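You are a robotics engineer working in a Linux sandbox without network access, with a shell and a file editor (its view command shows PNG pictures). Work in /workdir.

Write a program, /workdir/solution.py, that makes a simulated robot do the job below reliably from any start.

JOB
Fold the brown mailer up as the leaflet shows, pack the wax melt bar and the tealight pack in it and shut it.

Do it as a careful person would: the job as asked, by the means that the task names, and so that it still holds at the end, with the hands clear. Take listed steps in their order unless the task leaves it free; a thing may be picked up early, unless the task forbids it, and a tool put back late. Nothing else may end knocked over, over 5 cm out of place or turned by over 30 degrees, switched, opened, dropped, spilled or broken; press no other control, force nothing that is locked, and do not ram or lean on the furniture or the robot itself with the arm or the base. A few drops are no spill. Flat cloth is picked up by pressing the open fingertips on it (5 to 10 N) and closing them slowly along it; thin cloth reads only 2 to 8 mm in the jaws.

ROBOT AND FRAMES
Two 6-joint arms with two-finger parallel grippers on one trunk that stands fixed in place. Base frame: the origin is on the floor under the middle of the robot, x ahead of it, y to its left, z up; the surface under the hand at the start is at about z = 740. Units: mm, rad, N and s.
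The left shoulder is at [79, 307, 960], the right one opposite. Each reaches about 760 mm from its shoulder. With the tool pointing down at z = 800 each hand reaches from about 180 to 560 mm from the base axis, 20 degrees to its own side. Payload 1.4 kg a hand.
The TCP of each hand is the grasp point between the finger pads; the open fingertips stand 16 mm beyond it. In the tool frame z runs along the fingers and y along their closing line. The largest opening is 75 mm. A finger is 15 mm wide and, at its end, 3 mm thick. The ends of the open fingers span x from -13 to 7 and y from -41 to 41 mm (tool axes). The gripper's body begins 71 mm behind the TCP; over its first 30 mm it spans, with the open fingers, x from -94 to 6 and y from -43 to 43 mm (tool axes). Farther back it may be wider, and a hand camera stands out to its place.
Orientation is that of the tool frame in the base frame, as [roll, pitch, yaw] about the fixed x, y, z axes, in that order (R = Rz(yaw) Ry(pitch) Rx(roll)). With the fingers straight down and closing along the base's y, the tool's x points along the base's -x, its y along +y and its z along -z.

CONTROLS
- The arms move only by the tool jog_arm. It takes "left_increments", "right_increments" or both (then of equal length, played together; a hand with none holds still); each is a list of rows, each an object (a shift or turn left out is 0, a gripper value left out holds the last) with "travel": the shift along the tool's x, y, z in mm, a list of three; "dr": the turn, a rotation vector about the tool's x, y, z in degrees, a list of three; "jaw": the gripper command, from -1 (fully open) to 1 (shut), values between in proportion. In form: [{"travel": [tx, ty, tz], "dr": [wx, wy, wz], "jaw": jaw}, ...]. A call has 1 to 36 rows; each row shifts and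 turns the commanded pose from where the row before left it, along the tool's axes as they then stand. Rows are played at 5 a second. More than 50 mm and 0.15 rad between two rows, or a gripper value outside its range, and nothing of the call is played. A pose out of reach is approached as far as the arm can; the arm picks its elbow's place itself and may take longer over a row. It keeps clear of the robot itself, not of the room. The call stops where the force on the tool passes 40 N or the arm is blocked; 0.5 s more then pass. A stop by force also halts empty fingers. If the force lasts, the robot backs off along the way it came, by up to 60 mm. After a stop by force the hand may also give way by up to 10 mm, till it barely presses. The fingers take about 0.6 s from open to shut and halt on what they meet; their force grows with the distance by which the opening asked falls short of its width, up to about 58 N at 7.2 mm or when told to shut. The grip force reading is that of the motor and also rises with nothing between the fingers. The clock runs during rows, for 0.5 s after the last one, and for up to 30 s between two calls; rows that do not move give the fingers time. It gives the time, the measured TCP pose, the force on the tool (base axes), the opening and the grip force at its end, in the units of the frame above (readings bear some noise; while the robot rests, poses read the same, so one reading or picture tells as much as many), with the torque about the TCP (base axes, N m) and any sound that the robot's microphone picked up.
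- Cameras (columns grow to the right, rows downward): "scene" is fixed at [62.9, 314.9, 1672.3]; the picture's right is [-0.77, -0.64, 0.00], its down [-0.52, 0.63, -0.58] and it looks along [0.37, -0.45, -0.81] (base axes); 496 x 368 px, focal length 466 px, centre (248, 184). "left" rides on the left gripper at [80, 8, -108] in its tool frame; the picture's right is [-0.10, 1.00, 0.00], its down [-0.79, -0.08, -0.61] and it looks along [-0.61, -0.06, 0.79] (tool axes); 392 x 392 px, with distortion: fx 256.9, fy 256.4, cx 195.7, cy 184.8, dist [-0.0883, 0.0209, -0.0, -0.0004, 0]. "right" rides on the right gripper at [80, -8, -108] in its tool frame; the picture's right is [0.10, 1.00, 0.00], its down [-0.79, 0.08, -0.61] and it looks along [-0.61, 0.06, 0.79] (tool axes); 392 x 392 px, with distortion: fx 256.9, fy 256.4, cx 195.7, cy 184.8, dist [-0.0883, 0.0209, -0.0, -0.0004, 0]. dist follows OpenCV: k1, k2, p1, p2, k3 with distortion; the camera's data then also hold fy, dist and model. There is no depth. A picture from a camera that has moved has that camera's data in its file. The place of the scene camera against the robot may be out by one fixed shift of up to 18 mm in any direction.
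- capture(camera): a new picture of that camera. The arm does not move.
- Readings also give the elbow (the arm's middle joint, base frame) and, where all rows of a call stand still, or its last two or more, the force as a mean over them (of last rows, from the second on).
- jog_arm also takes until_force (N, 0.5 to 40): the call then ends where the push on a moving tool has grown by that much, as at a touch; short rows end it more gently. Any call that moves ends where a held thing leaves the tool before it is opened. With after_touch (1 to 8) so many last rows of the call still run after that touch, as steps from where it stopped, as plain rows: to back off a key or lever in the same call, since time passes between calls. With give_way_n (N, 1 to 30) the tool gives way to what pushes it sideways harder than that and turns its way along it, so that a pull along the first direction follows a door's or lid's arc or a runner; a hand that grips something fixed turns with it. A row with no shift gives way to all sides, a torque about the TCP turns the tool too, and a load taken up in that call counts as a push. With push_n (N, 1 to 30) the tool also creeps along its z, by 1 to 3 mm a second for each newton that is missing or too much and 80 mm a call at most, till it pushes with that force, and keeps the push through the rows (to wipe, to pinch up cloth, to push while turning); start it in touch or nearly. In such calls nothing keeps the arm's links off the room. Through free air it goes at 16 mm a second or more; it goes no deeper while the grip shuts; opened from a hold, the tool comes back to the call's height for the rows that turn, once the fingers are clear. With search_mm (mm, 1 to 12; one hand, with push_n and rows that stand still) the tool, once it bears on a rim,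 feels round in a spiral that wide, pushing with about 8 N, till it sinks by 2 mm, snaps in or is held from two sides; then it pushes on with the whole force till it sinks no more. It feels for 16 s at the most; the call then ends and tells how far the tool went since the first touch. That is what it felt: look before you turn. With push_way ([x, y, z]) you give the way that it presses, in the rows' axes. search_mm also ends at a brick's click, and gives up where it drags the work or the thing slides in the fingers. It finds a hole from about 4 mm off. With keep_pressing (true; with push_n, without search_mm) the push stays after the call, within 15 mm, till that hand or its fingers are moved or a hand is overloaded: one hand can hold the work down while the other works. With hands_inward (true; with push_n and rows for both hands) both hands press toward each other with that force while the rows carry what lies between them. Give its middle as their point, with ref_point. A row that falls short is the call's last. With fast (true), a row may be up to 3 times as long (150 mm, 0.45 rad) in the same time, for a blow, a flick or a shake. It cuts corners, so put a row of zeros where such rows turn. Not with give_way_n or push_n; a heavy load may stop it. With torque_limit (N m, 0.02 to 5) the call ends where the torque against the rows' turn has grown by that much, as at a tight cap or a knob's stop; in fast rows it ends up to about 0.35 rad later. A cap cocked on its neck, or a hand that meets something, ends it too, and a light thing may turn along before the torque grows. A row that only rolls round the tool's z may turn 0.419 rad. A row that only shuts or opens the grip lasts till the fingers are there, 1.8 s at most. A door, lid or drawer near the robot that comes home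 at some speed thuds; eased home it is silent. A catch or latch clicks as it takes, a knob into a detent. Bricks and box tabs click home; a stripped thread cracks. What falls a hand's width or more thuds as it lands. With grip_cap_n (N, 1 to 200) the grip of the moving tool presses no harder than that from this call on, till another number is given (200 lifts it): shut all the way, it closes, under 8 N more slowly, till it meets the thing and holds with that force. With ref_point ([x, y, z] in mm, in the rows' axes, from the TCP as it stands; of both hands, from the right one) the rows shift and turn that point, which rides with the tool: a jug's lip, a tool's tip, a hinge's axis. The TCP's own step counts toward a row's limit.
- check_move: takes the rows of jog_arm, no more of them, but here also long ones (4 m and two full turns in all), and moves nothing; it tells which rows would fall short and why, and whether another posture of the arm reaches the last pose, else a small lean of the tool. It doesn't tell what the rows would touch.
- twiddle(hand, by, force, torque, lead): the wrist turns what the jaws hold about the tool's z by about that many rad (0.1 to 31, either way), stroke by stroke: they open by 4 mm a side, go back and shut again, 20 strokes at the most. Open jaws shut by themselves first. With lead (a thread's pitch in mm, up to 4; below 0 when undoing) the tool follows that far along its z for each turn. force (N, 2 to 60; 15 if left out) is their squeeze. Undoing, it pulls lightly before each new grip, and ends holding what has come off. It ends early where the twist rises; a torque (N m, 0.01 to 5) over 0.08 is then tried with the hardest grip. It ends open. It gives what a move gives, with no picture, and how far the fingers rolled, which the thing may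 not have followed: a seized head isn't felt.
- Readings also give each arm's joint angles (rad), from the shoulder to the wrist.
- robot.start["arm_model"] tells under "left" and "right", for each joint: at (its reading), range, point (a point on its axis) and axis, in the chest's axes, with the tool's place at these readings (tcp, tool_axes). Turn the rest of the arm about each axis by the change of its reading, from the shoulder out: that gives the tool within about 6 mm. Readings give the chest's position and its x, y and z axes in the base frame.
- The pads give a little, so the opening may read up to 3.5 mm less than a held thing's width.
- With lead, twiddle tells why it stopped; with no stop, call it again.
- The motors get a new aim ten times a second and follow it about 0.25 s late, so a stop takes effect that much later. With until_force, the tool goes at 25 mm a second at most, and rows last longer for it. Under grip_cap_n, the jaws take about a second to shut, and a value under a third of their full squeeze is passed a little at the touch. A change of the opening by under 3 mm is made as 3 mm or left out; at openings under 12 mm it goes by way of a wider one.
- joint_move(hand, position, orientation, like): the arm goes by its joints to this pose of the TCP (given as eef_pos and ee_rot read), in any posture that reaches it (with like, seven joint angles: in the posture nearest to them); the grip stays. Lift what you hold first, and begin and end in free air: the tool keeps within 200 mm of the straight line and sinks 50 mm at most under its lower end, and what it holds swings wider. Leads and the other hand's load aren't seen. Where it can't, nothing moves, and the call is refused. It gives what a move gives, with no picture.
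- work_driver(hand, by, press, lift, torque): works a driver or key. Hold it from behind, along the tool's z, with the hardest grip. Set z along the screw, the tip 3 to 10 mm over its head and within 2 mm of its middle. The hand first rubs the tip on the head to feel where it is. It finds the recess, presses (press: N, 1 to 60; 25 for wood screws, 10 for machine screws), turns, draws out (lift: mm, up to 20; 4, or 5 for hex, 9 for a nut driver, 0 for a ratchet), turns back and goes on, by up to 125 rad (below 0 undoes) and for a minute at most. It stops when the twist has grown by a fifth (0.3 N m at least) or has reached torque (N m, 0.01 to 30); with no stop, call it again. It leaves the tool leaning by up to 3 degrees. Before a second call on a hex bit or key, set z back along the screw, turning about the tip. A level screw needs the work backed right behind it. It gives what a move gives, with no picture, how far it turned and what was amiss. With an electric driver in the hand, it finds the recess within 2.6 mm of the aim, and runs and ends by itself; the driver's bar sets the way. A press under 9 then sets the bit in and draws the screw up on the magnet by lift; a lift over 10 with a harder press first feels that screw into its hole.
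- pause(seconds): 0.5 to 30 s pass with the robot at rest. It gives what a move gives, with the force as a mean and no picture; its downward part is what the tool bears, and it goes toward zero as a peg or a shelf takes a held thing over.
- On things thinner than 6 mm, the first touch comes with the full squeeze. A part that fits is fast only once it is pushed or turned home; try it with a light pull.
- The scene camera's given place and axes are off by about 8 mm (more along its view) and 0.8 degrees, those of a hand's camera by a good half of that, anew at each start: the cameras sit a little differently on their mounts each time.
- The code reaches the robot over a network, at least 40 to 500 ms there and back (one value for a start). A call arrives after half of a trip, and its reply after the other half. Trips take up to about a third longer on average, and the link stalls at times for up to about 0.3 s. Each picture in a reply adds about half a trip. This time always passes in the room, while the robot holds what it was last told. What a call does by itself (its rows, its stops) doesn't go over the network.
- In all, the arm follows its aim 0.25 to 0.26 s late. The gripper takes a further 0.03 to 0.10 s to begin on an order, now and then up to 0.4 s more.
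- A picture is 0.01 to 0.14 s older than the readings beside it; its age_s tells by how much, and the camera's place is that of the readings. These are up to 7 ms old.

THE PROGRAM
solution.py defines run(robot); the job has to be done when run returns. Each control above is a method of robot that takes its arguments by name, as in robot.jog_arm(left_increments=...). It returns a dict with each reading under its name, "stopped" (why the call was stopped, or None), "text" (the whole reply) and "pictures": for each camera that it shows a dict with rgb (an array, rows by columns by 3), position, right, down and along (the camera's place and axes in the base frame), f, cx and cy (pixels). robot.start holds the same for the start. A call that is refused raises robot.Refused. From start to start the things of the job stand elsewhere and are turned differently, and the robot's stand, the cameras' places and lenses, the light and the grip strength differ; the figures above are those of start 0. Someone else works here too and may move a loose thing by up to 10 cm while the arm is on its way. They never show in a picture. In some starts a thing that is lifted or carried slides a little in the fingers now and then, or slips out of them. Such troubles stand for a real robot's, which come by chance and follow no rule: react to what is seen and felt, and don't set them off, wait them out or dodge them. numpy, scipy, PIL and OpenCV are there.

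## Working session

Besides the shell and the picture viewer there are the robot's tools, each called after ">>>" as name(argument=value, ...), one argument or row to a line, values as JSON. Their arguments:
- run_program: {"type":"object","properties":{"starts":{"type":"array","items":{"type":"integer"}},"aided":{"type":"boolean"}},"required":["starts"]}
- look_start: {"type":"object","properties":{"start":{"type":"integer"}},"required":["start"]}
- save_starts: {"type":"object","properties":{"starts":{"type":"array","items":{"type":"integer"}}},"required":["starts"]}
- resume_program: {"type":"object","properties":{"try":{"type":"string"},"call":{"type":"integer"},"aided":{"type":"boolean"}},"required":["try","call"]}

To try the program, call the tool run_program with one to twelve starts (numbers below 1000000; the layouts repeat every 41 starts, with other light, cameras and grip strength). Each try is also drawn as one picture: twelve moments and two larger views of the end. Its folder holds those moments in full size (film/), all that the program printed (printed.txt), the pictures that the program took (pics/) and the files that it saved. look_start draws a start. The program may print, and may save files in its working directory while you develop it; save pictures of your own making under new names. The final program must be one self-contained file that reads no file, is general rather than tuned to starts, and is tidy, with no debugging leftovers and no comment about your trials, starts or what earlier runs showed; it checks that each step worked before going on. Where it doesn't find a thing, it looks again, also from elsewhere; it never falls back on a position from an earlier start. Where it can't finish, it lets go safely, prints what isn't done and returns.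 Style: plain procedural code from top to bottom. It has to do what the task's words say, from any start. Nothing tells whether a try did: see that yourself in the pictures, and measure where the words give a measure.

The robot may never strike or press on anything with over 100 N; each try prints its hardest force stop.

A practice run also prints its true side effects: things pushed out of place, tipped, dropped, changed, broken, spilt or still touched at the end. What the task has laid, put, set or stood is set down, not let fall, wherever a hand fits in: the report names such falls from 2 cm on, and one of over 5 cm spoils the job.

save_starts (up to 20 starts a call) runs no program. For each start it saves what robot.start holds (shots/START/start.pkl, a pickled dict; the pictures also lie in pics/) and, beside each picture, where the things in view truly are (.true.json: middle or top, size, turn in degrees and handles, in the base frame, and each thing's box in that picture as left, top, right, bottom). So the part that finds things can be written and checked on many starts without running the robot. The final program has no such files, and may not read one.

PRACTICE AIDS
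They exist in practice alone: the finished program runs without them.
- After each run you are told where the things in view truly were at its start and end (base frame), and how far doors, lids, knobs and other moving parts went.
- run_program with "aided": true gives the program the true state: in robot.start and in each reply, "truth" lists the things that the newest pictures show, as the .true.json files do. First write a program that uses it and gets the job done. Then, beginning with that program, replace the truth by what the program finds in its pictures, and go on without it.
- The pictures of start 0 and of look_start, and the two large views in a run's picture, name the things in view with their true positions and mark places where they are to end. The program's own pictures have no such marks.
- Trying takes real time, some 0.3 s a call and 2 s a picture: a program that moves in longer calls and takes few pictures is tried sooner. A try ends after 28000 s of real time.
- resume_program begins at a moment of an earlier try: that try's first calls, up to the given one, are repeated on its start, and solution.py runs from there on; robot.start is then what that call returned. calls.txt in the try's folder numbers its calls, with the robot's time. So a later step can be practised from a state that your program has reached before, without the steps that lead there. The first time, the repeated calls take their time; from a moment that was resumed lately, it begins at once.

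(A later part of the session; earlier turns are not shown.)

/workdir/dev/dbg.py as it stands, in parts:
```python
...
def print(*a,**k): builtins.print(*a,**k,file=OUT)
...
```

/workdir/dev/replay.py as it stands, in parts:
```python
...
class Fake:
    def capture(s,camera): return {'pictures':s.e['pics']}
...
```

```bash
cd /workdir; ls runs/113_start2126/pics/*.png | wc -l; grep -v jog_arm runs/113_start2126/calls.txt | awk '$1>290 && $1<400' | tr '\n' ';'; ls runs/113_start2126/pics | grep png | awk -F_ '$1>290 && $1<400' | tr '\n' ' '; cat dev/mont.py
```

```text
171
291 589.7 s capture;298 604.0 s capture;299 604.1 s capture;305 613.9 s capture;306 614.0 s capture;309 623.7 s capture;317 639.4 s joint_move;321 645.0 s joint_move;327 654.7 s capture;328 654.8 s capture;329 654.9 s capture;331 665.5 s capture;332 665.6 s capture;334 669.4 s capture;341 684.1 s capture;342 684.2 s capture;348 693.4 s capture;349 693.5 s capture;358 708.6 s capture;359 708.7 s capture;361 714.0 s capture;362 714.1 s capture;365 719.4 s capture;366 719.6 s capture;373 742.3 s capture;374 742.4 s capture;380 756.8 s capture;381 756.9 s capture;387 769.9 s capture;388 770.0 s capture;396 791.9 s capture;397 792.0 s capture;399 797.8 s capture;291_left.png 292_right.png 299_left.png 300_right.png 333_left.png 334_right.png 336_left.png 343_left.png 344_right.png 351_left.png 352_right.png 355_right.png 374_left.png 375_right.png 376_scene.png 378_left.png 379_right.png 381_right.png 388_left.png 389_right.png 396_left.png 397_right.png import sys, cv2, numpy as np, glob, os
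# usage: mont.py out cols scale [rot] files...
out=sys.argv[1]; cols=int(sys.argv[2]); sc=float(sys.argv[3]); fs=sys.argv[4:]
rot=False
if fs[0]=='rot': rot=True; fs=fs[1:]
ims=[]
for f in fs:
    im=cv2.imread(f)
    if rot and ('left' in f or 'right' in f): im=im[::-1,::-1].copy()
    im=cv2.resize(im,None,fx=sc,fy=sc,interpolation=cv2.INTER_CUBIC if sc>1 else cv2.INTER_AREA)
    cv2.putText(im,os.path.basename(f)[:-4],(3,13),0,0.45,(0,0,0),3);cv2.putText(im,os.path.basename(f)[:-4],(3,13),0,0.45,(255,255,255),1)
    ims.append(im)
h=max(i.shape[0] for i in ims);w=max(i.shape[1] for i in ims)
rows=(len(ims)+cols-1)//cols
M=np.zeros((h*rows,w*cols,3),np.uint8)
for k,im in enumerate(ims): M[k//cols*h:k//cols*h+im.shape[0],k%cols*w:k%cols*w+im.shape[1]]=im
cv2.imwrite(out,M)
```

View /workdir/runs/113_start2126/film.png

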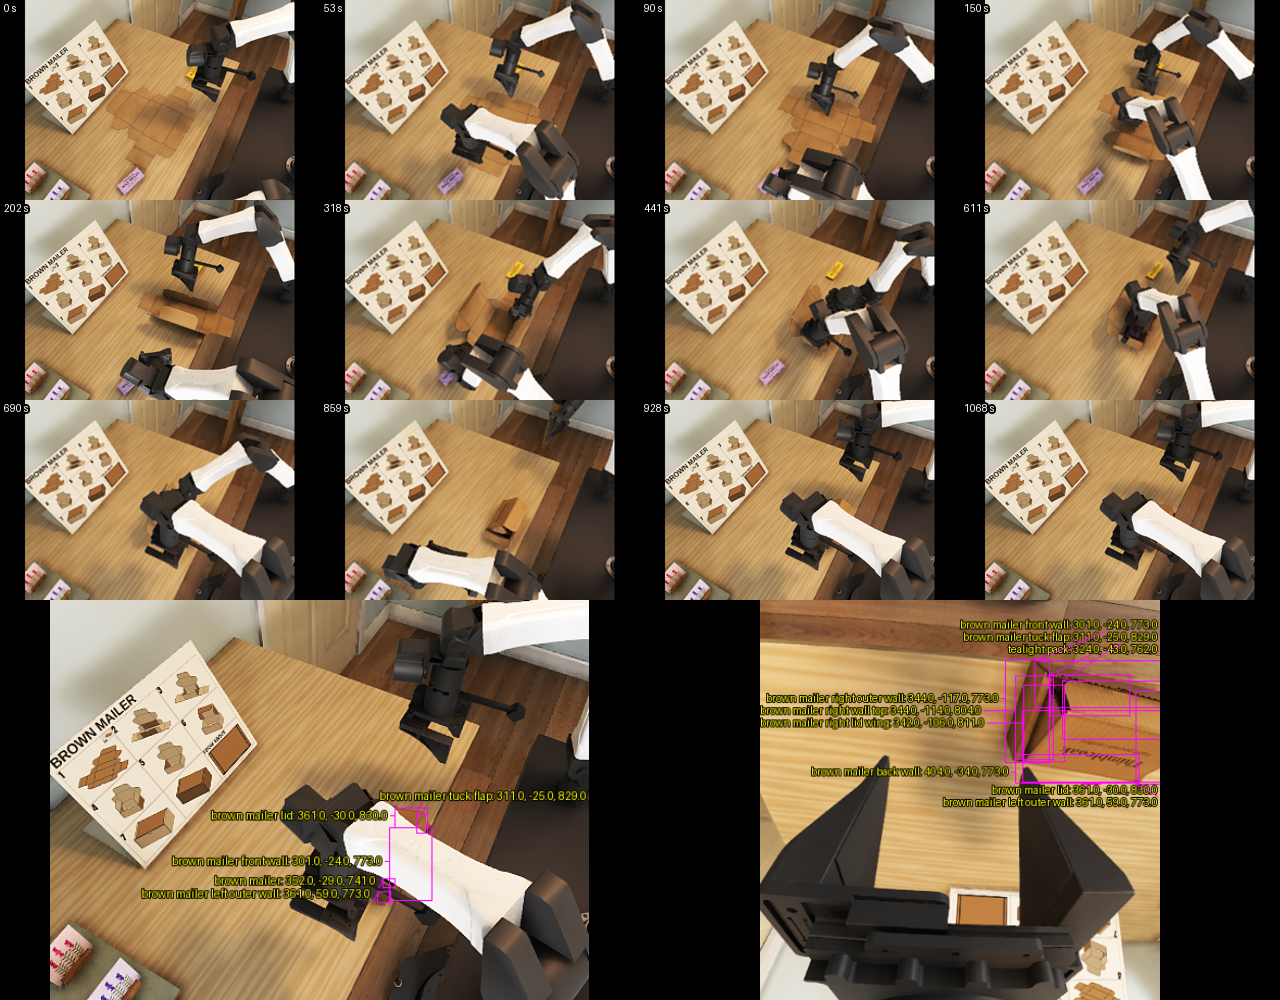

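View /workdir/runs/113_start2120/film.png

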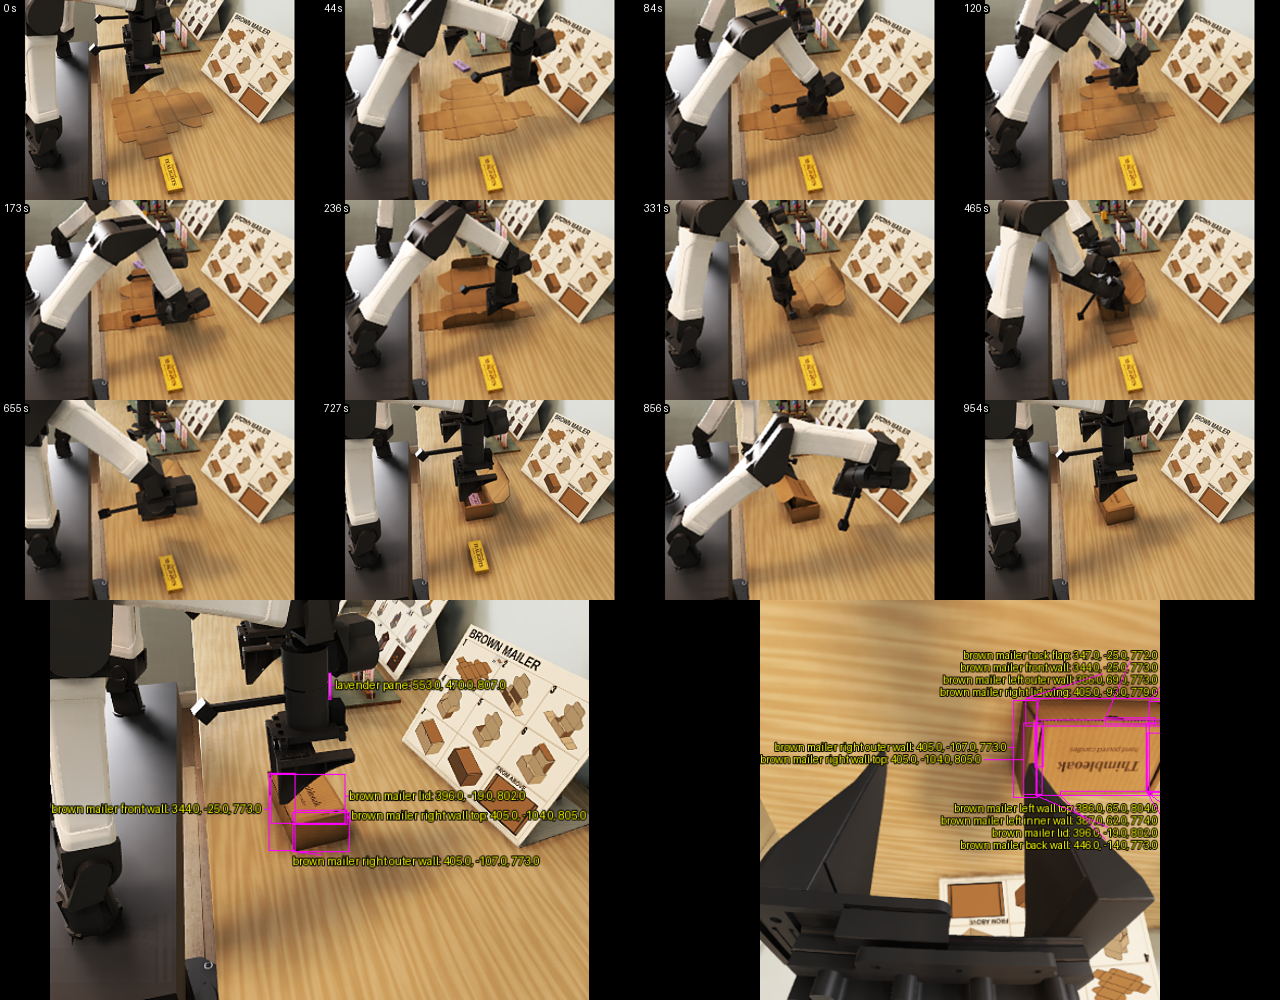

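```bash
cd /workdir; P=runs/113_start2126/pics; ls $P | grep png | awk -F_ '$1>=400' | tr '\n' ' '; awk '$1>=305 && $1<=345' runs/113_start2126/calls.txt | tr '\n' ';'; python3 dev/mont.py v/m.png 4 0.9 rot $P/351_left.png $P/355_right.png $P/375_right.png $P/379_right.png $P/381_right.png $P/389_right.png $(ls $P/*right.png | awk -F/ '{split($NF,a,"_"); if (a[1]>=440 && a[1]<=490) print}' | head -6)
```

```text
406_left.png 407_right.png 409_left.png 410_right.png 413_left.png 414_right.png 422_left.png 423_right.png 429_left.png 430_right.png 436_left.png 437_right.png 446_left.png 447_right.png 449_left.png 450_right.png 452_left.png 453_right.png 456_left.png 457_right.png 461_left.png 462_right.png 464_left.png 465_right.png 467_left.png 468_right.png 471_left.png 472_right.png 478_left.png 479_right.png 491_left.png 492_right.png 493_scene.png 495_left.png 496_right.png 498_left.png 499_right.png 502_left.png 503_right.png 506_left.png 507_right.png 509_left.png 510_right.png 512_left.png 513_right.png 516_left.png 517_right.png 529_left.png 530_right.png 531_scene.png 533_left.png 534_right.png 536_left.png 537_right.png 540_left.png 541_right.png 544_left.png 545_right.png 547_left.png 548_right.png 550_left.png 551_right.png 554_left.png 555_right.png 567_left.png 568_right.png 569_scene.png 571_left.png 572_right.png 574_left.png 575_right.png 578_left.png 579_right.png 582_left.png 583_right.png 585_left.png 586_right.png 588_left.png 589_right.png 592_left.png 593_right.png 601_left.png 602_right.png 305 613.9 s capture;306 614.0 s capture;307 619.2 s jog_arm;308 623.6 s jog_arm;309 623.7 s capture;310 626.9 s jog_arm;311 630.6 s jog_arm;312 632.2 s jog_arm;313 634.5 s jog_arm;314 635.3 s jog_arm;315 636.5 s jog_arm;316 638.6 s jog_arm;317 639.4 s joint_move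;318 640.8 s jog_arm;319 642.0 s jog_arm;320 644.2 s jog_arm;321 645.0 s joint_move;322 646.2 s jog_arm;323 647.0 s jog_arm;324 649.6 s jog_arm;325 650.4 s jog_arm;326 654.6 s jog_arm;327 654.7 s capture;328 654.8 s capture;329 654.9 s capture;330 665.4 s jog_arm;331 665.5 s capture;332 665.6 s capture;333 669.3 s jog_arm;334 669.4 s capture;335 672.5 s jog_arm;336 676.3 s jog_arm;337 677.9 s jog_arm;338 679.9 s jog_arm;339 681.9 s jog_arm;340 684.0 s jog_arm;341 684.1 s capture;342 684.2 s capture;343 687.2 s jog_arm;344 689.0 s jog_arm;345 690.4 s jog_arm;
```

View /workdir/v/m.png

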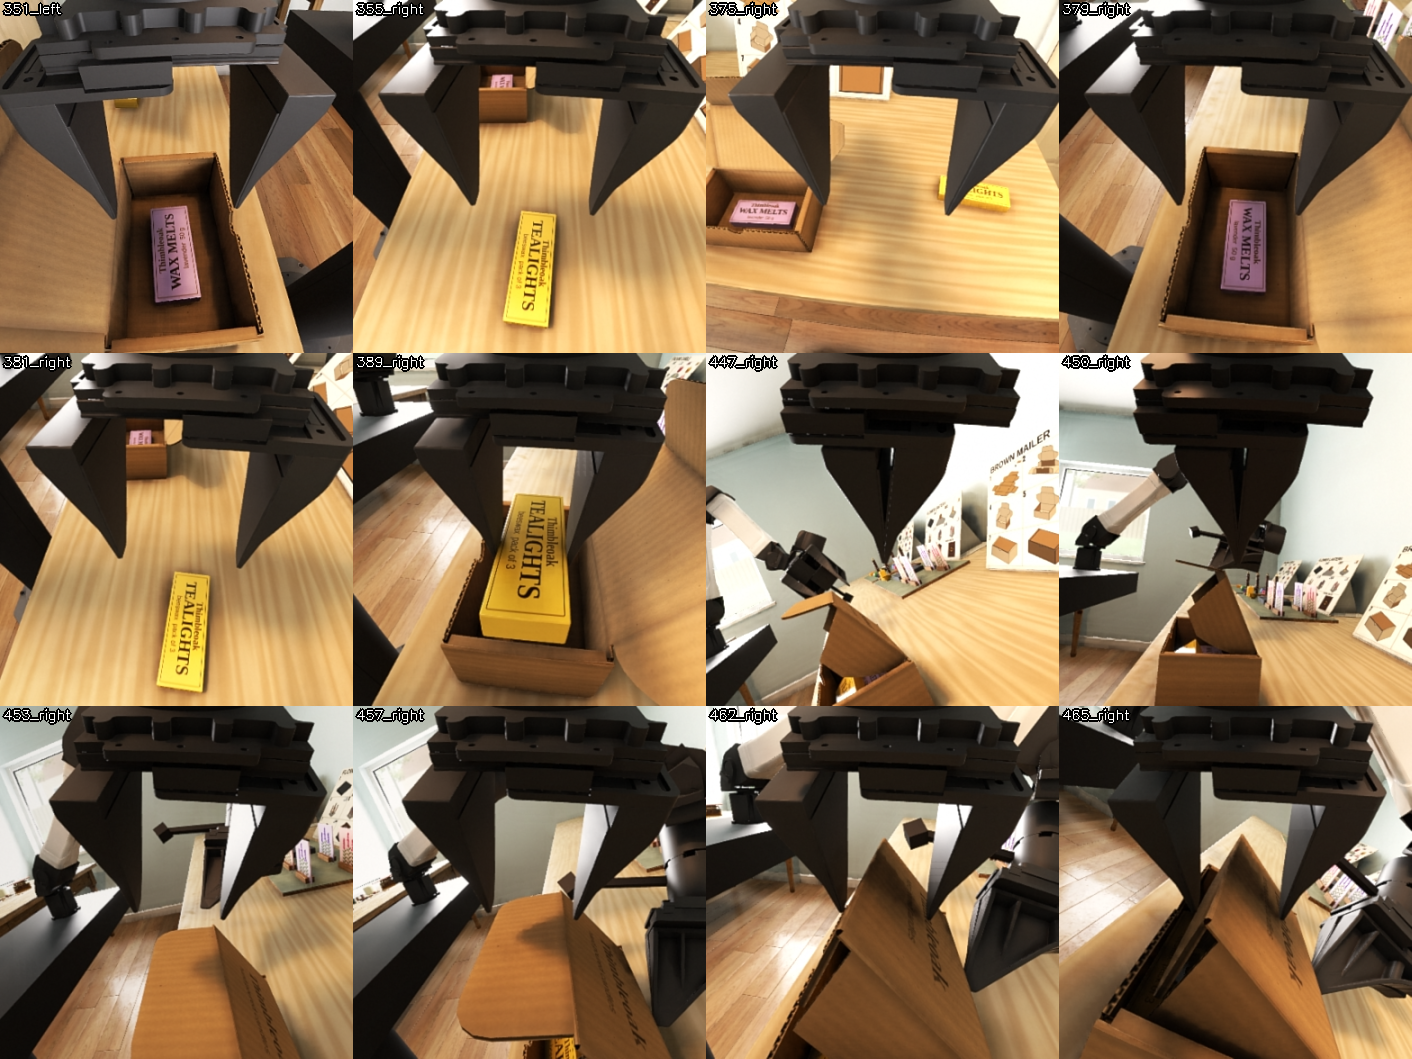

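```bash
cd /workdir; P=runs/113_start2126/pics; python3 dev/mont.py v/m.png 4 0.9 rot $P/397_right.png $P/407_right.png $P/410_right.png $P/414_right.png $P/423_right.png $P/437_right.png $P/447_right.png $P/468_right.png $P/472_right.png $P/479_right.png $P/492_right.png $P/602_right.png; awk '$1>=345 && $1<=362' runs/113_start2126/calls.txt | tr '\n' ';'
```

```text
345 690.4 s jog_arm;346 691.9 s jog_arm;347 693.3 s jog_arm;348 693.4 s capture;349 693.5 s capture;350 697.2 s jog_arm;351 700.2 s jog_arm;352 701.8 s jog_arm;353 702.8 s jog_arm;354 704.0 s jog_arm;355 705.4 s jog_arm;356 707.0 s jog_arm;357 708.6 s jog_arm;358 708.6 s capture;359 708.7 s capture;360 713.9 s jog_arm;361 714.0 s capture;362 714.1 s capture;
```

View /workdir/v/m.png

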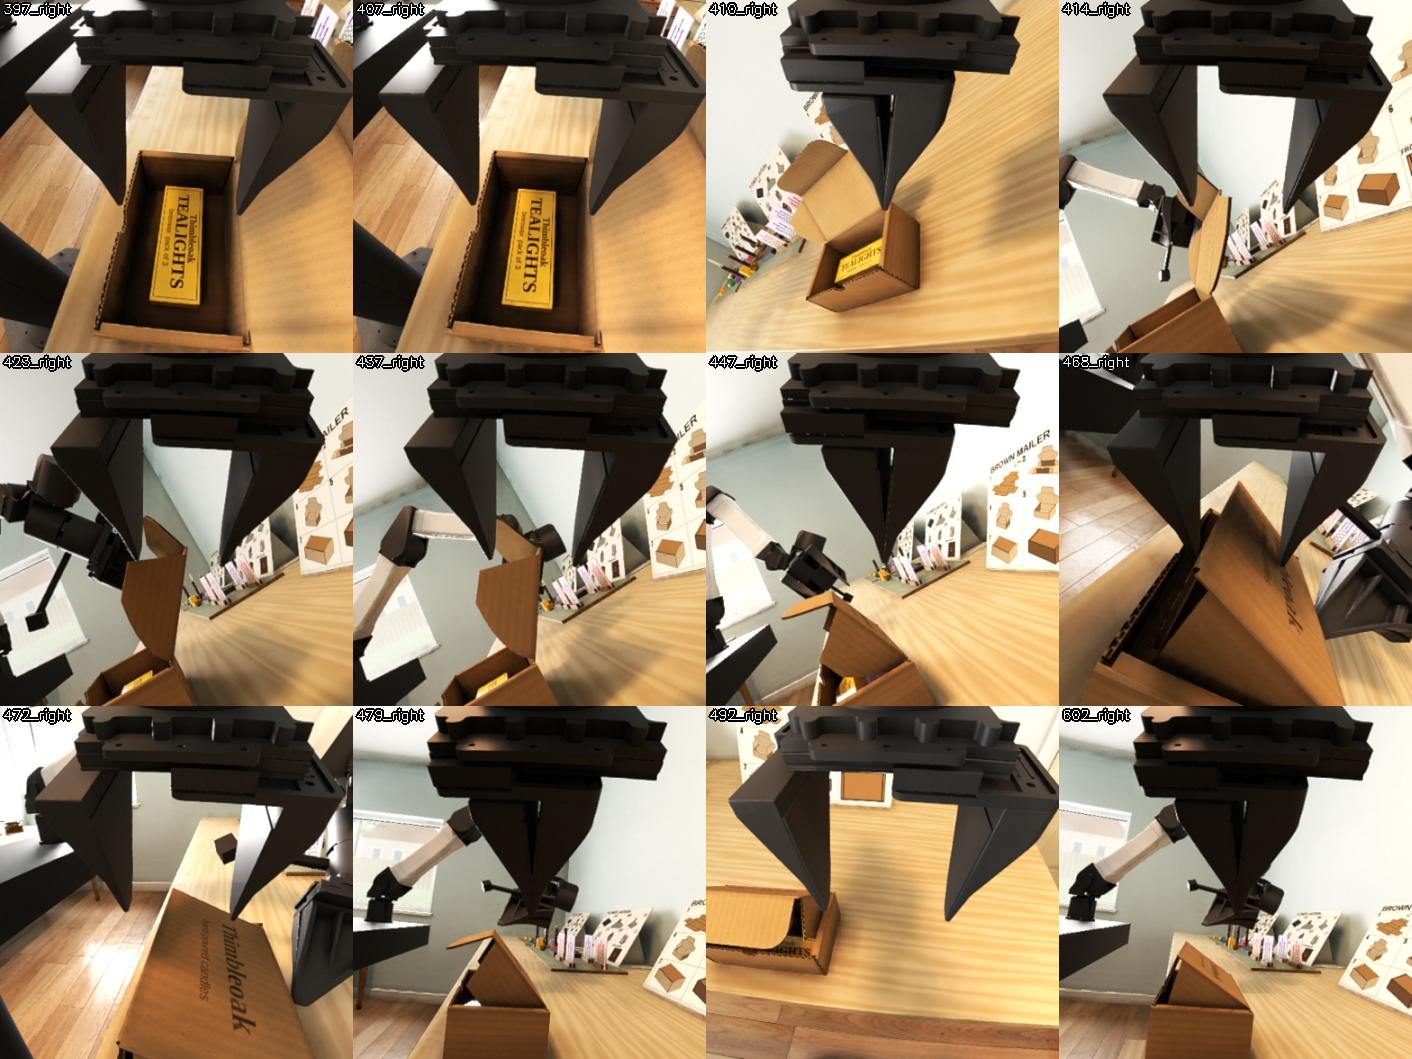

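```bash
cd /workdir; awk '$1>=385 && $1<=398' runs/113_start2126/calls.txt | tr '\n' ';'; cat > solution.py <<'E'
def run(robot):
    print([l for l in robot.start["text"].splitlines() if l.startswith("left_")][:6])
    seen={}
    for c in ("right","left","scene"):
        for t in robot.capture(camera=c).get("truth",[]): seen[t["name"]]=t
    for n in ("brown mailer","tealight pack","wax melt bar","brown mailer lid","brown mailer right lid wing","brown mailer left lid wing"):
        t=seen.get(n,{}); print(n,{k:t.get(k) for k in ("centre","yaw","tilt","now")})
E
```

```text
385 768.4 s jog_arm;386 769.8 s jog_arm;387 769.9 s capture;388 770.0 s capture;389 773.0 s jog_arm;390 775.0 s jog_arm;391 776.6 s jog_arm;392 784.2 s jog_arm;393 787.1 s jog_arm;394 790.4 s jog_arm;395 791.8 s jog_arm;396 791.9 s capture;397 792.0 s capture;398 797.7 s jog_arm;
```

>>> resume_program(
  try="113_start2126",
  call=392,
  aided=true,
)

```text
start 2126: the program ran to its end; ended at 785 s after 3 calls; force stops 1, the hardest at 40 N; side effects: order box lid is still touched; order box left dust is still touched; picture: runs/114_start2126/film.png
truly, at the start (base frame, mm): brown mailer middle [486.0, 11.0, 741.0], turned -92.0 degrees; wax melt bar middle [470.0, 294.0, 749.0], turned -107.0 degrees; brown mailer inside top [490.0, 10.0, 743.0], turned -92.0 degrees; tealight pack middle [482.0, -339.0, 749.0], turned -95.0 degrees; brown mailer right front ear middle [401.0, -95.0, 741.0], turned to -0.0 degrees (shut 90.0, open 0.0); brown mailer front wall middle [403.0, 13.0, 741.0], turned to 0.0 degrees (shut 90.0, open 0.0); brown mailer right outer wall middle [482.0, -109.0, 741.0], turned to -0.0 degrees (shut 90.0, open 0.0); brown mailer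 right wall top middle [481.0, -144.0, 741.0], turned to -0.0 degrees (shut 90.0, open 0.0); brown mailer right inner wall middle [480.0, -178.0, 741.0], turned to -0.0 degrees (shut 90.0, open 0.0); brown mailer left front ear middle [407.0, 120.0, 741.0], turned to -0.0 degrees (shut 90.0, open 0.0); brown mailer right back ear middle [564.0, -99.0, 741.0], turned to 0.0 degrees (shut 90.0, open 0.0); brown mailer back wall middle [569.0, 8.0, 741.0], turned to -0.0 degrees (shut 90.0, open 0.0); brown mailer left outer wall middle [489.0, 130.0, 741.0], turned to -0.0 degrees (shut 90.0, open 0.0); brown mailer left wall top middle [490.0, 165.0, 741.0], turned to -0.0 degrees (shut 90.0, open 0.0); brown mailer right lid wing middle [647.0, -94.0, 741.0], turned to 0.0 degrees (shut 90.0, open 0.0); brown mailer left back ear middle [570.0, 116.0, 741.0], turned to 0.0 degrees (shut 90.0, open 0.0)
truly, at the end (base frame, mm): brown mailer left lid wing middle [402.0, 44.0, 828.0], turned to 172.0 degrees (shut 90.0, open 0.0); brown mailer left wall top middle [394.0, 75.0, 804.0], turned to 92.6 degrees (shut 90.0, open 0.0); brown mailer left outer wall middle [394.0, 78.0, 773.0], turned to 89.6 degrees (shut 90.0, open 0.0); brown mailer lid middle [406.0, -10.0, 831.0], turned to 56.8 degrees (shut 90.0, open 0.0); brown mailer back wall middle [449.0, -8.0, 773.0], turned to 91.2 degrees (shut 90.0, open 0.0); brown mailer tuck flap middle [338.0, -13.0, 846.0], turned to 55.6 degrees (shut 90.0, open 0.0); brown mailer front wall middle [347.0, -13.0, 773.0], turned to 89.5 degrees (shut 90.0, open 0.0); brown mailer right lid wing middle [398.0, -84.0, 811.0], turned to 97.5 degrees (shut 90.0, open 0.0); brown mailer right wall top middle [403.0, -95.0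, 804.0], turned to 93.7 degrees (shut 90.0, open 0.0); brown mailer right inner wall middle [403.0, -92.0, 773.0], turned to 85.6 degrees (shut 90.0, open 0.0); brown mailer right outer wall middle [403.0, -99.0, 773.0], turned to 89.6 degrees (shut 90.0, open 0.0)
truly, parts that move: brown mailer right front ear turns from 90 (shut) to 0 (open) degrees: -0 at the start, -22.1 to 146.6 on the way, 89.4 at the end; brown mailer front wall turns from 90 (shut) to 0 (open) degrees: 0 at the start, 0 to 144.6 on the way, 89.5 at the end; brown mailer right outer wall turns from 90 (shut) to 0 (open) degrees: -0 at the start, -0 to 90.4 on the way, 89.6 at the end; brown mailer right wall top turns from 90 (shut) to 0 (open) degrees: -0 at the start, -0.2 to 99.2 on the way, 93.7 at the end; brown mailer right inner wall turns from 90 (shut) to 0 (open) degrees: -0 at the start, -0 to 112 on the way, 85.6 at the end; brown mailer left front ear turns from 90 (shut) to 0 (open) degrees: -0 at the start, -22.1 to 141.8 on the way, 89.4 at the end; brown mailer right back ear turns from 90 (shut) to 0 (open) degrees: 0 at the start, -5.8 to 138 on the way, 89.4 at the end; brown mailer back wall turns from 90 (shut) to 0 (open) degrees: -0 at the start, -1.2 to 96.1 on the way, 91.2 at the end
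['left_eef_pos: [407.6, 56.6, 823.8]', 'left_ee_rot: [1.836, 0.504, 0.452]', 'left_force: [1.2, 1.2, 4.4]', 'left_mean force: [1.03, 0.77, 4.43]', 'left_ft_torque: [0.03, 0.3, -0.16]', 'left_opening: 5.4']
brown mailer {'centre': [398.0, -10.0, 741.0], 'yaw': -87.0, 'tilt': 0, 'now': None}
tealight pack {'centre': [393.0, -13.0, 770.0], 'yaw': -87.0, 'tilt': 0, 'now': None}
wax melt bar {'centre': [396.0, -10.0, 752.0], 'yaw': -85.0, 'tilt': 0, 'now': None}
brown mailer lid {'centre': [406.0, -10.0, 831.0], 'yaw': None, 'tilt': None, 'now': 56.8}
brown mailer right lid wing {'centre': [398.0, -84.0, 811.0], 'yaw': None, 'tilt': None, 'now': 97.5}
brown mailer left lid wing {'centre': [402.0, 44.0, 828.0], 'yaw': None, 'tilt': None, 'now': 172.0}
```

```bash
cd /workdir; cp dev/sol_113.py solution.py; python3 dev/mont.py v/m.png 3 1.2 rot runs/114_start2126/pics/*.png
```

```text
(no output)
```

View /workdir/v/m.png

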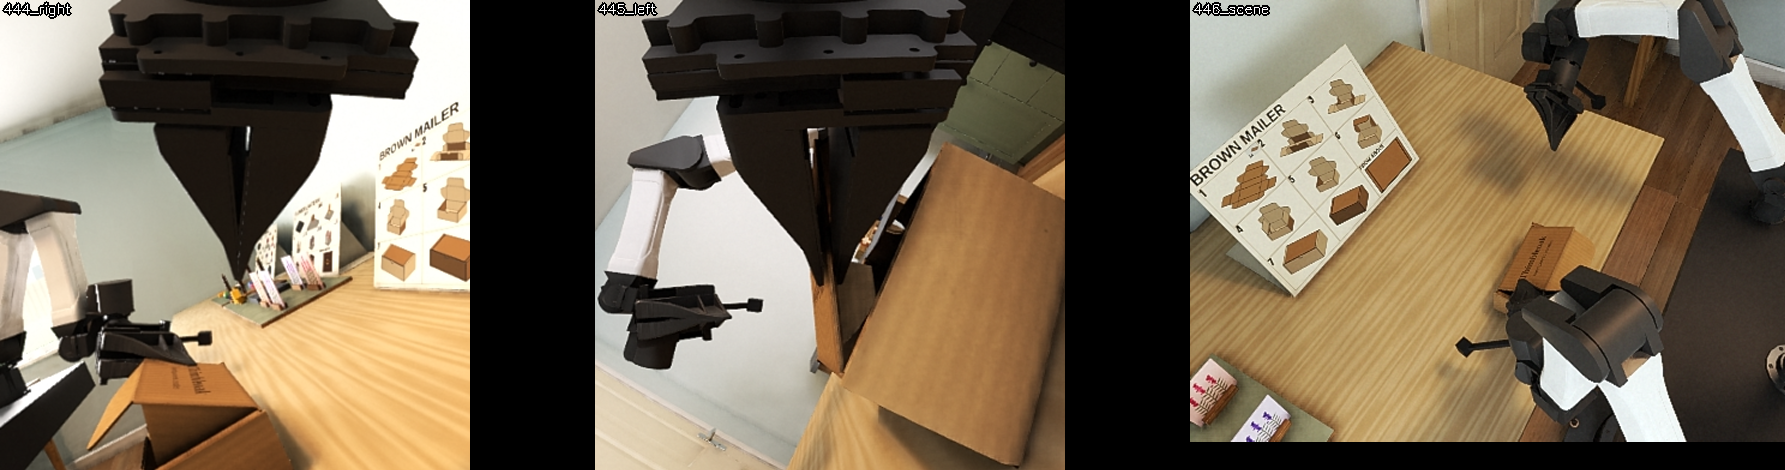

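```bash
cd /workdir; cmp solution.py dev/sol_113.py && echo "solution.py is the tested build"; ls -t runs | head -3; grep -h -A1 "\.forward" runs/107_start*/dev.txt | cut -c1-110
```

```text
solution.py is the tested build
114_start2126
113_start2092
113_start2126
    .forward [411 -13 y-87] back=91 llw=172 lid=58
  L39 c351 q0.37 [417 -14 y-86] llw=103 lid=25 | lt~84 li~97 rt~84
--
    .forward [414 -25 y-85] llw=172 lid=56
  L43 c397 q0.41 [412 -33 y-84] llw=103 lid=23 | lt~85 li~95 rt~83 ri~94
--
    .forward [407 -60 y-87] llw=172 lid=57
  L41 c366 q0.55 [409 -50 y-86] llw=104 lid=26 | lt~85 li~95 rt~83
--
    .forward [407 -20 y-87] llw=172 lid=56
  L41 c364 q0.44 [405 -19 y-87] llw=104 lid=23 | lt~84 li~96 rt~82
--
    .forward [396 -21 y-88] back=91 llw=172 lid=58
  L39 c356 q0.48 [393 -23 y-86] llw=103 lid=24 | lt~84 li~96 rt~84 ri~93
--
    .forward [406 -12 y-86] back=91 llw=172 lid=57
  L40 c350 q0.46 [413 -18 y-83] llw=103 lid=25 | lt~84 li~96 rt~86 ri~93
--
    .forward [410 -12 y-87] back=91 llw=172 lid=59
  L38 c338 q0.44 [409 -13 y-83] llw=103 lid=25 | lt~83 li~97 rt~84 ri~93
--
    .forward [402 -2 y-87] back=91 flap=51 llw=172 lid=56
  L41 c366 q0.42 [406 -2 y-84] llw=104 lid=23 | lt~84 li~96
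--
    .forward [417 -7 y-87] back=91 llw=172 lid=60
  L42 c370 q0.42 [415 -11 y-84] llw=103 lid=30 | lt~84 li~96 rt~83 ri~94
--
    .forward [397 -11 y-88] back=91 llw=172 lid=61
  L39 c353 q0.43 [402 -12 y-86] llw=103 lid=28 | lt~84 li~96 rt~83 ri~95
--
    .forward [409 -55 y-89] back=91 flap=46 llw=172 lid=60
  L38 c342 q0.36 [411 -43 y-87] llw=103 lid=28 | lt~84 li~97 rt~85
```

```bash
cd /workdir; cp runs/114_start2126/solution.py dev/probe.py; cp dev/probe.py solution.py
```

```text
(no output)
```

>>> resume_program(
  try="113_start2126",
  call=393,
  aided=true,
)

```text
start 2126: the program ran to its end; ended at 788 s after 3 calls; force stops 0; side effects: order box lid is still touched; order box left dust is still touched; picture: runs/115_start2126/film.png
truly, at the start (base frame, mm): brown mailer middle [486.0, 11.0, 741.0], turned -92.0 degrees; wax melt bar middle [470.0, 294.0, 749.0], turned -107.0 degrees; brown mailer inside top [490.0, 10.0, 743.0], turned -92.0 degrees; tealight pack middle [482.0, -339.0, 749.0], turned -95.0 degrees; brown mailer right front ear middle [401.0, -95.0, 741.0], turned to -0.0 degrees (shut 90.0, open 0.0); brown mailer front wall middle [403.0, 13.0, 741.0], turned to 0.0 degrees (shut 90.0, open 0.0); brown mailer right outer wall middle [482.0, -109.0, 741.0], turned to -0.0 degrees (shut 90.0, open 0.0); brown mailer right wall top middle [481.0, -144.0, 741.0], turned to -0.0 degrees (shut 90.0, open 0.0); brown mailer right inner wall middle [480.0, -178.0, 741.0], turned to -0.0 degrees (shut 90.0, open 0.0); brown mailer left front ear middle [407.0, 120.0, 741.0], turned to -0.0 degrees (shut 90.0, open 0.0); brown mailer right back ear middle [564.0, -99.0, 741.0], turned to 0.0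 degrees (shut 90.0, open 0.0); brown mailer back wall middle [569.0, 8.0, 741.0], turned to -0.0 degrees (shut 90.0, open 0.0); brown mailer left outer wall middle [489.0, 130.0, 741.0], turned to -0.0 degrees (shut 90.0, open 0.0); brown mailer left wall top middle [490.0, 165.0, 741.0], turned to -0.0 degrees (shut 90.0, open 0.0); brown mailer right lid wing middle [647.0, -94.0, 741.0], turned to 0.0 degrees (shut 90.0, open 0.0); brown mailer left back ear middle [570.0, 116.0, 741.0], turned to 0.0 degrees (shut 90.0, open 0.0)
truly, at the end (base frame, mm): brown mailer middle [403.0, -9.0, 743.0], turned -86.0 degrees; tealight pack middle [397.0, -12.0, 772.0], turned -86.0 degrees; brown mailer left lid wing middle [426.0, 45.0, 850.0], turned to 172.0 degrees (shut 90.0, open 0.0); brown mailer left wall top middle [397.0, 75.0, 806.0], turned to 92.6 degrees (shut 90.0, open 0.0); brown mailer lid middle [433.0, -9.0, 851.0], turned to 22.7 degrees (shut 90.0, open 0.0); brown mailer left inner wall middle [397.0, 71.0, 776.0], turned to 86.7 degrees (shut 90.0, open 0.0); brown mailer left outer wall middle [397.0, 79.0, 775.0], turned to 89.6 degrees (shut 90.0, open 0.0); brown mailer tuck flap middle [386.0, -12.0, 902.0], turned to 55.6 degrees (shut 90.0, open 0.0); brown mailer left front ear middle [368.0, 73.0, 774.0], turned to 89.4 degrees (shut 90.0, open 0.0); brown mailer back wall middle [454.0, -6.0, 774.0], turned to 91.0 degrees (shut 90.0, open 0.0); brown mailer front wall middle [351.0, -13.0, 774.0], turned to 89.5 degrees (shut 90.0, open 0.0); brown mailer right lid wing middle [417.0, -84.0, 841.0], turned to 97.5 degrees (shut 90.0, open 0.0); brown mailer right wall top middle [409.0, -95.0, 804.0], turned to 93.7 degrees (shut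 90.0, open 0.0); brown mailer right inner wall middle [408.0, -91.0, 773.0], turned to 85.6 degrees (shut 90.0, open 0.0); brown mailer right outer wall middle [409.0, -98.0, 773.0], turned to 89.6 degrees (shut 90.0, open 0.0)
truly, parts that move: brown mailer right front ear turns from 90 (shut) to 0 (open) degrees: -0 at the start, -0 to -0 on the way, -0 at the end; brown mailer front wall turns from 90 (shut) to 0 (open) degrees: 0 at the start, 0 to 89.5 on the way, 89.5 at the end; brown mailer right outer wall turns from 90 (shut) to 0 (open) degrees: -0 at the start, -0 to 89.6 on the way, 89.6 at the end; brown mailer right wall top turns from 90 (shut) to 0 (open) degrees: -0 at the start, -0 to 93.7 on the way, 93.7 at the end; brown mailer right inner wall turns from 90 (shut) to 0 (open) degrees: -0 at the start, -0 to 85.6 on the way, 85.6 at the end; brown mailer left front ear turns from 90 (shut) to 0 (open) degrees: -0 at the start, -0 to 89.4 on the way, 89.4 at the end; brown mailer right back ear turns from 90 (shut) to 0 (open) degrees: 0 at the start, 0 to 0 on the way, 0 at the end; brown mailer back wall turns from 90 (shut) to 0 (open) degrees: -0 at the start, -0 to 91.2 on the way, 91 at the end
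['left_eef_pos: [432.3, 59.5, 847.7]', 'left_ee_rot: [2.326, 1.014, 0.796]', 'left_force: [-4.0, 0.1, 0.4]', 'left_ft_torque: [-0.06, -0.2, 0.12]', 'left_opening: 5.4', 'left_finger_force: 24.3']
brown mailer {'centre': [403.0, -9.0, 743.0], 'yaw': -86.0, 'tilt': 1, 'now': None}
tealight pack {'centre': [397.0, -12.0, 772.0], 'yaw': -86.0, 'tilt': 1, 'now': None}
wax melt bar {'centre': None, 'yaw': None, 'tilt': None, 'now': None}
brown mailer lid {'centre': [433.0, -9.0, 851.0], 'yaw': None, 'tilt': None, 'now': 22.7}
brown mailer right lid wing {'centre': [417.0, -84.0, 841.0], 'yaw': None, 'tilt': None, 'now': 97.5}
brown mailer left lid wing {'centre': [426.0, 45.0, 850.0], 'yaw': None, 'tilt': None, 'now': 172.0}
```

```bash
cd /workdir; cp dev/sol_113.py solution.py; python3 dev/mont.py v/m.png 3 1.2 rot runs/115_start2126/pics/*.png
```

```text
(no output)
```

View /workdir/v/m.png

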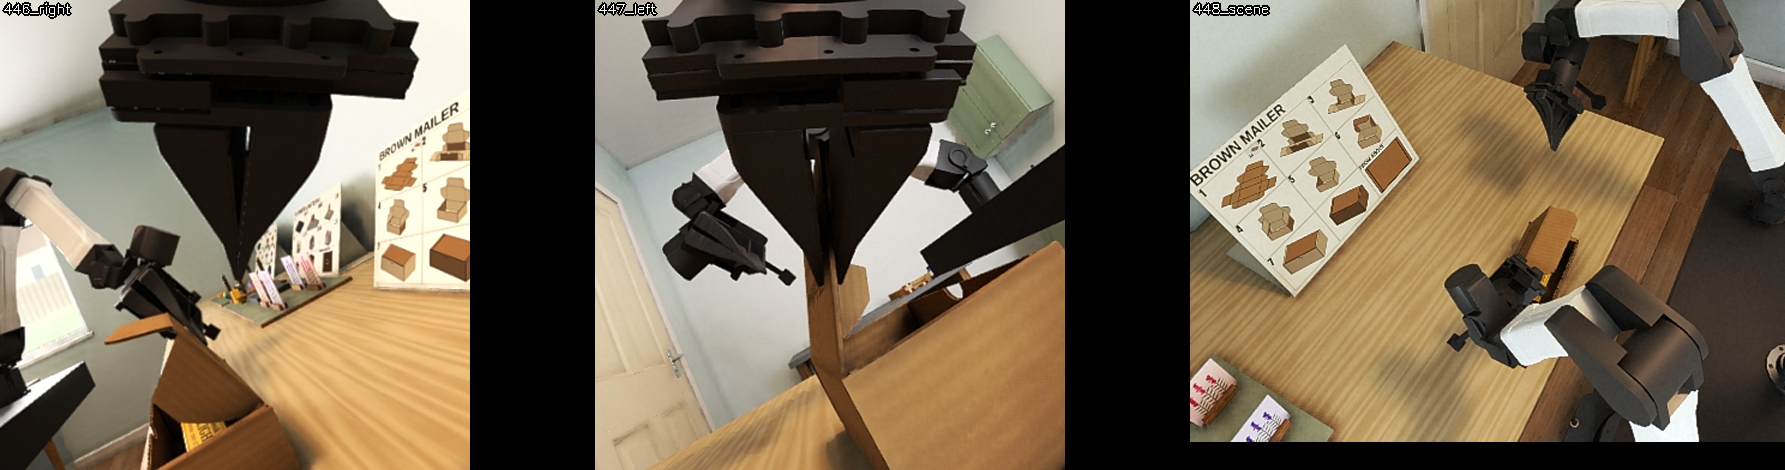

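```bash
cd /workdir; cp dev/probe.py solution.py
```

```text
(no output)
```

>>> resume_program(
  try="113_start2126",
  call=394,
  aided=true,
)

```text
start 2126: the program ran to its end; ended at 791 s after 3 calls; force stops 0; side effects: none; picture: runs/116_start2126/film.png
truly, at the start (base frame, mm): brown mailer middle [486.0, 11.0, 741.0], turned -92.0 degrees; wax melt bar middle [470.0, 294.0, 749.0], turned -107.0 degrees; brown mailer inside top [490.0, 10.0, 743.0], turned -92.0 degrees; tealight pack middle [482.0, -339.0, 749.0], turned -95.0 degrees; brown mailer right front ear middle [401.0, -95.0, 741.0], turned to -0.0 degrees (shut 90.0, open 0.0); brown mailer front wall middle [403.0, 13.0, 741.0], turned to 0.0 degrees (shut 90.0, open 0.0); brown mailer right outer wall middle [482.0, -109.0, 741.0], turned to -0.0 degrees (shut 90.0, open 0.0); brown mailer right wall top middle [481.0, -144.0, 741.0], turned to -0.0 degrees (shut 90.0, open 0.0); brown mailer right inner wall middle [480.0, -178.0, 741.0], turned to -0.0 degrees (shut 90.0, open 0.0); brown mailer left front ear middle [407.0, 120.0, 741.0], turned to -0.0 degrees (shut 90.0, open 0.0); brown mailer right back ear middle [564.0, -99.0, 741.0], turned to 0.0 degrees (shut 90.0, open 0.0); brown mailer back wall middle [569.0, 8.0, 741.0], turned to -0.0 degrees (shut 90.0, open 0.0); brown mailer left outer wall middle [489.0, 130.0, 741.0], turned to -0.0 degrees (shut 90.0, open 0.0); brown mailer left wall top middle [490.0, 165.0, 741.0], turned to -0.0 degrees (shut 90.0, open 0.0); brown mailer right lid wing middle [647.0, -94.0, 741.0], turned to 0.0 degrees (shut 90.0, open 0.0); brown mailer left back ear middle [570.0, 116.0, 741.0], turned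 to 0.0 degrees (shut 90.0, open 0.0)
truly, at the end (base frame, mm): wax melt bar middle [411.0, 9.0, 752.0], turned -87.0 degrees; brown mailer inside top [409.0, -20.0, 743.0], turned -87.0 degrees; tealight pack middle [378.0, -39.0, 763.0], turned -87.0 degrees; brown mailer left lid wing middle [409.0, 52.0, 839.0], turned to 103.4 degrees (shut 90.0, open 0.0); brown mailer left wall top middle [400.0, 65.0, 804.0], turned to 91.7 degrees (shut 90.0, open 0.0); brown mailer left outer wall middle [400.0, 68.0, 773.0], turned to 89.6 degrees (shut 90.0, open 0.0); brown mailer left inner wall middle [400.0, 61.0, 774.0], turned to 87.6 degrees (shut 90.0, open 0.0); brown mailer left front ear middle [371.0, 63.0, 772.0], turned to 89.4 degrees (shut 90.0, open 0.0); brown mailer lid middle [433.0, -19.0, 849.0], turned to 26.4 degrees (shut 90.0, open 0.0); brown mailer tuck flap middle [383.0, -21.0, 897.0], turned to 55.7 degrees (shut 90.0, open 0.0); brown mailer back wall middle [456.0, -17.0, 773.0], turned to 90.5 degrees (shut 90.0, open 0.0); brown mailer front wall middle [353.0, -23.0, 773.0], turned to 89.5 degrees (shut 90.0, open 0.0); brown mailer right lid wing middle [417.0, -94.0, 839.0], turned to 97.4 degrees (shut 90.0, open 0.0); brown mailer right wall top middle [410.0, -105.0, 804.0], turned to 92.3 degrees (shut 90.0, open 0.0); brown mailer right outer wall middle [410.0, -109.0, 773.0], turned to 89.6 degrees (shut 90.0, open 0.0); brown mailer right inner wall middle [409.0, -101.0, 774.0], turned to 87.0 degrees (shut 90.0, open 0.0)
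truly, parts that move: brown mailer right front ear turns from 90 (shut) to 0 (open) degrees: -0 at the start, -0 to -0 on the way, -0 at the end; brown mailer front wall turns from 90 (shut) to 0 (open) degrees: 0 at the start, 0 to 89.5 on the way, 89.5 at the end; brown mailer right outer wall turns from 90 (shut) to 0 (open) degrees: -0 at the start, -0 to 89.6 on the way, 89.6 at the end; brown mailer right wall top turns from 90 (shut) to 0 (open) degrees: -0 at the start, -0 to 93.7 on the way, 92.3 at the end; brown mailer right inner wall turns from 90 (shut) to 0 (open) degrees: -0 at the start, -0 to 87 on the way, 87 at the end; brown mailer left front ear turns from 90 (shut) to 0 (open) degrees: -0 at the start, -0 to 89.4 on the way, 89.4 at the end; brown mailer right back ear turns from 90 (shut) to 0 (open) degrees: 0 at the start, 0 to 0 on the way, 0 at the end; brown mailer back wall turns from 90 (shut) to 0 (open) degrees: -0 at the start, -0 to 91.2 on the way, 90.5 at the end
['left_eef_pos: [416.9, 88.4, 852.6]', 'left_ee_rot: [2.143, 1.04, 0.743]', 'left_force: [3.7, -2.3, -4.2]', 'left_ft_torque: [0.02, -0.07, 0.06]', 'left_opening: 32.0', 'left_finger_force: 0.3']
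brown mailer {'centre': [405.0, -20.0, 741.0], 'yaw': -87.0, 'tilt': 0, 'now': None}
tealight pack {'centre': [378.0, -39.0, 763.0], 'yaw': -87.0, 'tilt': 35, 'now': None}
wax melt bar {'centre': [411.0, 9.0, 752.0], 'yaw': -87.0, 'tilt': 0, 'now': None}
brown mailer lid {'centre': [433.0, -19.0, 849.0], 'yaw': None, 'tilt': None, 'now': 26.4}
brown mailer right lid wing {'centre': [417.0, -94.0, 839.0], 'yaw': None, 'tilt': None, 'now': 97.4}
brown mailer left lid wing {'centre': [409.0, 52.0, 839.0], 'yaw': None, 'tilt': None, 'now': 103.4}
```

>>> resume_program(
  try="113_start2126",
  call=395,
  aided=true,
)

```text
start 2126: the program ran to its end; ended at 792 s after 3 calls; force stops 0; side effects: none; picture: runs/117_start2126/film.png
truly, at the start (base frame, mm): brown mailer middle [486.0, 11.0, 741.0], turned -92.0 degrees; wax melt bar middle [470.0, 294.0, 749.0], turned -107.0 degrees; brown mailer inside top [490.0, 10.0, 743.0], turned -92.0 degrees; tealight pack middle [482.0, -339.0, 749.0], turned -95.0 degrees; brown mailer right front ear middle [401.0, -95.0, 741.0], turned to -0.0 degrees (shut 90.0, open 0.0); brown mailer front wall middle [403.0, 13.0, 741.0], turned to 0.0 degrees (shut 90.0, open 0.0); brown mailer right outer wall middle [482.0, -109.0, 741.0], turned to -0.0 degrees (shut 90.0, open 0.0); brown mailer right wall top middle [481.0, -144.0, 741.0], turned to -0.0 degrees (shut 90.0, open 0.0); brown mailer right inner wall middle [480.0, -178.0, 741.0], turned to -0.0 degrees (shut 90.0, open 0.0); brown mailer left front ear middle [407.0, 120.0, 741.0], turned to -0.0 degrees (shut 90.0, open 0.0); brown mailer right back ear middle [564.0, -99.0, 741.0], turned to 0.0 degrees (shut 90.0, open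 0.0); brown mailer back wall middle [569.0, 8.0, 741.0], turned to -0.0 degrees (shut 90.0, open 0.0); brown mailer left outer wall middle [489.0, 130.0, 741.0], turned to -0.0 degrees (shut 90.0, open 0.0); brown mailer left wall top middle [490.0, 165.0, 741.0], turned to -0.0 degrees (shut 90.0, open 0.0); brown mailer right lid wing middle [647.0, -94.0, 741.0], turned to 0.0 degrees (shut 90.0, open 0.0); brown mailer left back ear middle [570.0, 116.0, 741.0], turned to 0.0 degrees (shut 90.0, open 0.0)
truly, at the end (base frame, mm): brown mailer middle [405.0, -20.0, 741.0], turned -87.0 degrees; wax melt bar middle [411.0, 9.0, 752.0], turned -87.0 degrees; brown mailer inside top [409.0, -20.0, 743.0], turned -87.0 degrees; tealight pack middle [378.0, -39.0, 763.0], turned -87.0 degrees; brown mailer left lid wing middle [409.0, 52.0, 839.0], turned to 103.4 degrees (shut 90.0, open 0.0); brown mailer left wall top middle [400.0, 65.0, 804.0], turned to 91.7 degrees (shut 90.0, open 0.0); brown mailer left outer wall middle [400.0, 68.0, 773.0], turned to 89.6 degrees (shut 90.0, open 0.0); brown mailer left inner wall middle [400.0, 61.0, 774.0], turned to 87.6 degrees (shut 90.0, open 0.0); brown mailer left front ear middle [371.0, 63.0, 772.0], turned to 89.4 degrees (shut 90.0, open 0.0); brown mailer right lid wing middle [417.0, -94.0, 839.0], turned to 97.4 degrees (shut 90.0, open 0.0); brown mailer right wall top middle [410.0, -105.0, 804.0], turned to 92.3 degrees (shut 90.0, open 0.0); brown mailer lid middle [433.0, -19.0, 849.0], turned to 26.4 degrees (shut 90.0, open 0.0); brown mailer tuck flap middle [383.0, -21.0, 897.0], turned to 55.7 degrees (shut 90.0, open 0.0); brown mailer right outer wall middle [410.0, -109.0, 773.0], turned to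 89.6 degrees (shut 90.0, open 0.0); brown mailer right inner wall middle [409.0, -101.0, 774.0], turned to 87.0 degrees (shut 90.0, open 0.0); brown mailer back wall middle [456.0, -17.0, 773.0], turned to 90.5 degrees (shut 90.0, open 0.0)
truly, parts that move: brown mailer right front ear turns from 90 (shut) to 0 (open) degrees: -0 at the start, -0 to 89.4 on the way, 89.4 at the end; brown mailer front wall turns from 90 (shut) to 0 (open) degrees: 0 at the start, 0 to 89.5 on the way, 89.5 at the end; brown mailer right outer wall turns from 90 (shut) to 0 (open) degrees: -0 at the start, -0 to 89.6 on the way, 89.6 at the end; brown mailer right wall top turns from 90 (shut) to 0 (open) degrees: -0 at the start, -0 to 93.7 on the way, 92.3 at the end; brown mailer right inner wall turns from 90 (shut) to 0 (open) degrees: -0 at the start, -0 to 87 on the way, 87 at the end; brown mailer left front ear turns from 90 (shut) to 0 (open) degrees: -0 at the start, -0 to 89.4 on the way, 89.4 at the end; brown mailer right back ear turns from 90 (shut) to 0 (open) degrees: 0 at the start, 0 to 0 on the way, 0 at the end; brown mailer back wall turns from 90 (shut) to 0 (open) degrees: -0 at the start, -0 to 91.2 on the way, 90.5 at the end
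['left_eef_pos: [412.7, 146.8, 875.7]', 'left_ee_rot: [2.12, 1.033, 0.728]', 'left_force: [-0.2, -2.1, -3.7]', 'left_ft_torque: [0.06, -0.05, 0.06]', 'left_opening: 50.0', 'left_finger_force: 0.3']
brown mailer {'centre': [405.0, -20.0, 741.0], 'yaw': -87.0, 'tilt': 0, 'now': None}
tealight pack {'centre': [378.0, -39.0, 763.0], 'yaw': -87.0, 'tilt': 35, 'now': None}
wax melt bar {'centre': [411.0, 9.0, 752.0], 'yaw': -87.0, 'tilt': 0, 'now': None}
brown mailer lid {'centre': [433.0, -19.0, 849.0], 'yaw': None, 'tilt': None, 'now': 26.4}
brown mailer right lid wing {'centre': [417.0, -94.0, 839.0], 'yaw': None, 'tilt': None, 'now': 97.4}
brown mailer left lid wing {'centre': [409.0, 52.0, 839.0], 'yaw': None, 'tilt': None, 'now': 103.4}
```

```bash
cd /workdir; cp dev/sol_113.py solution.py; python3 dev/mont.py v/m.png 3 1.1 rot runs/116_start2126/pics/*.png runs/117_start2126/pics/*.png
```

```text
(no output)
```

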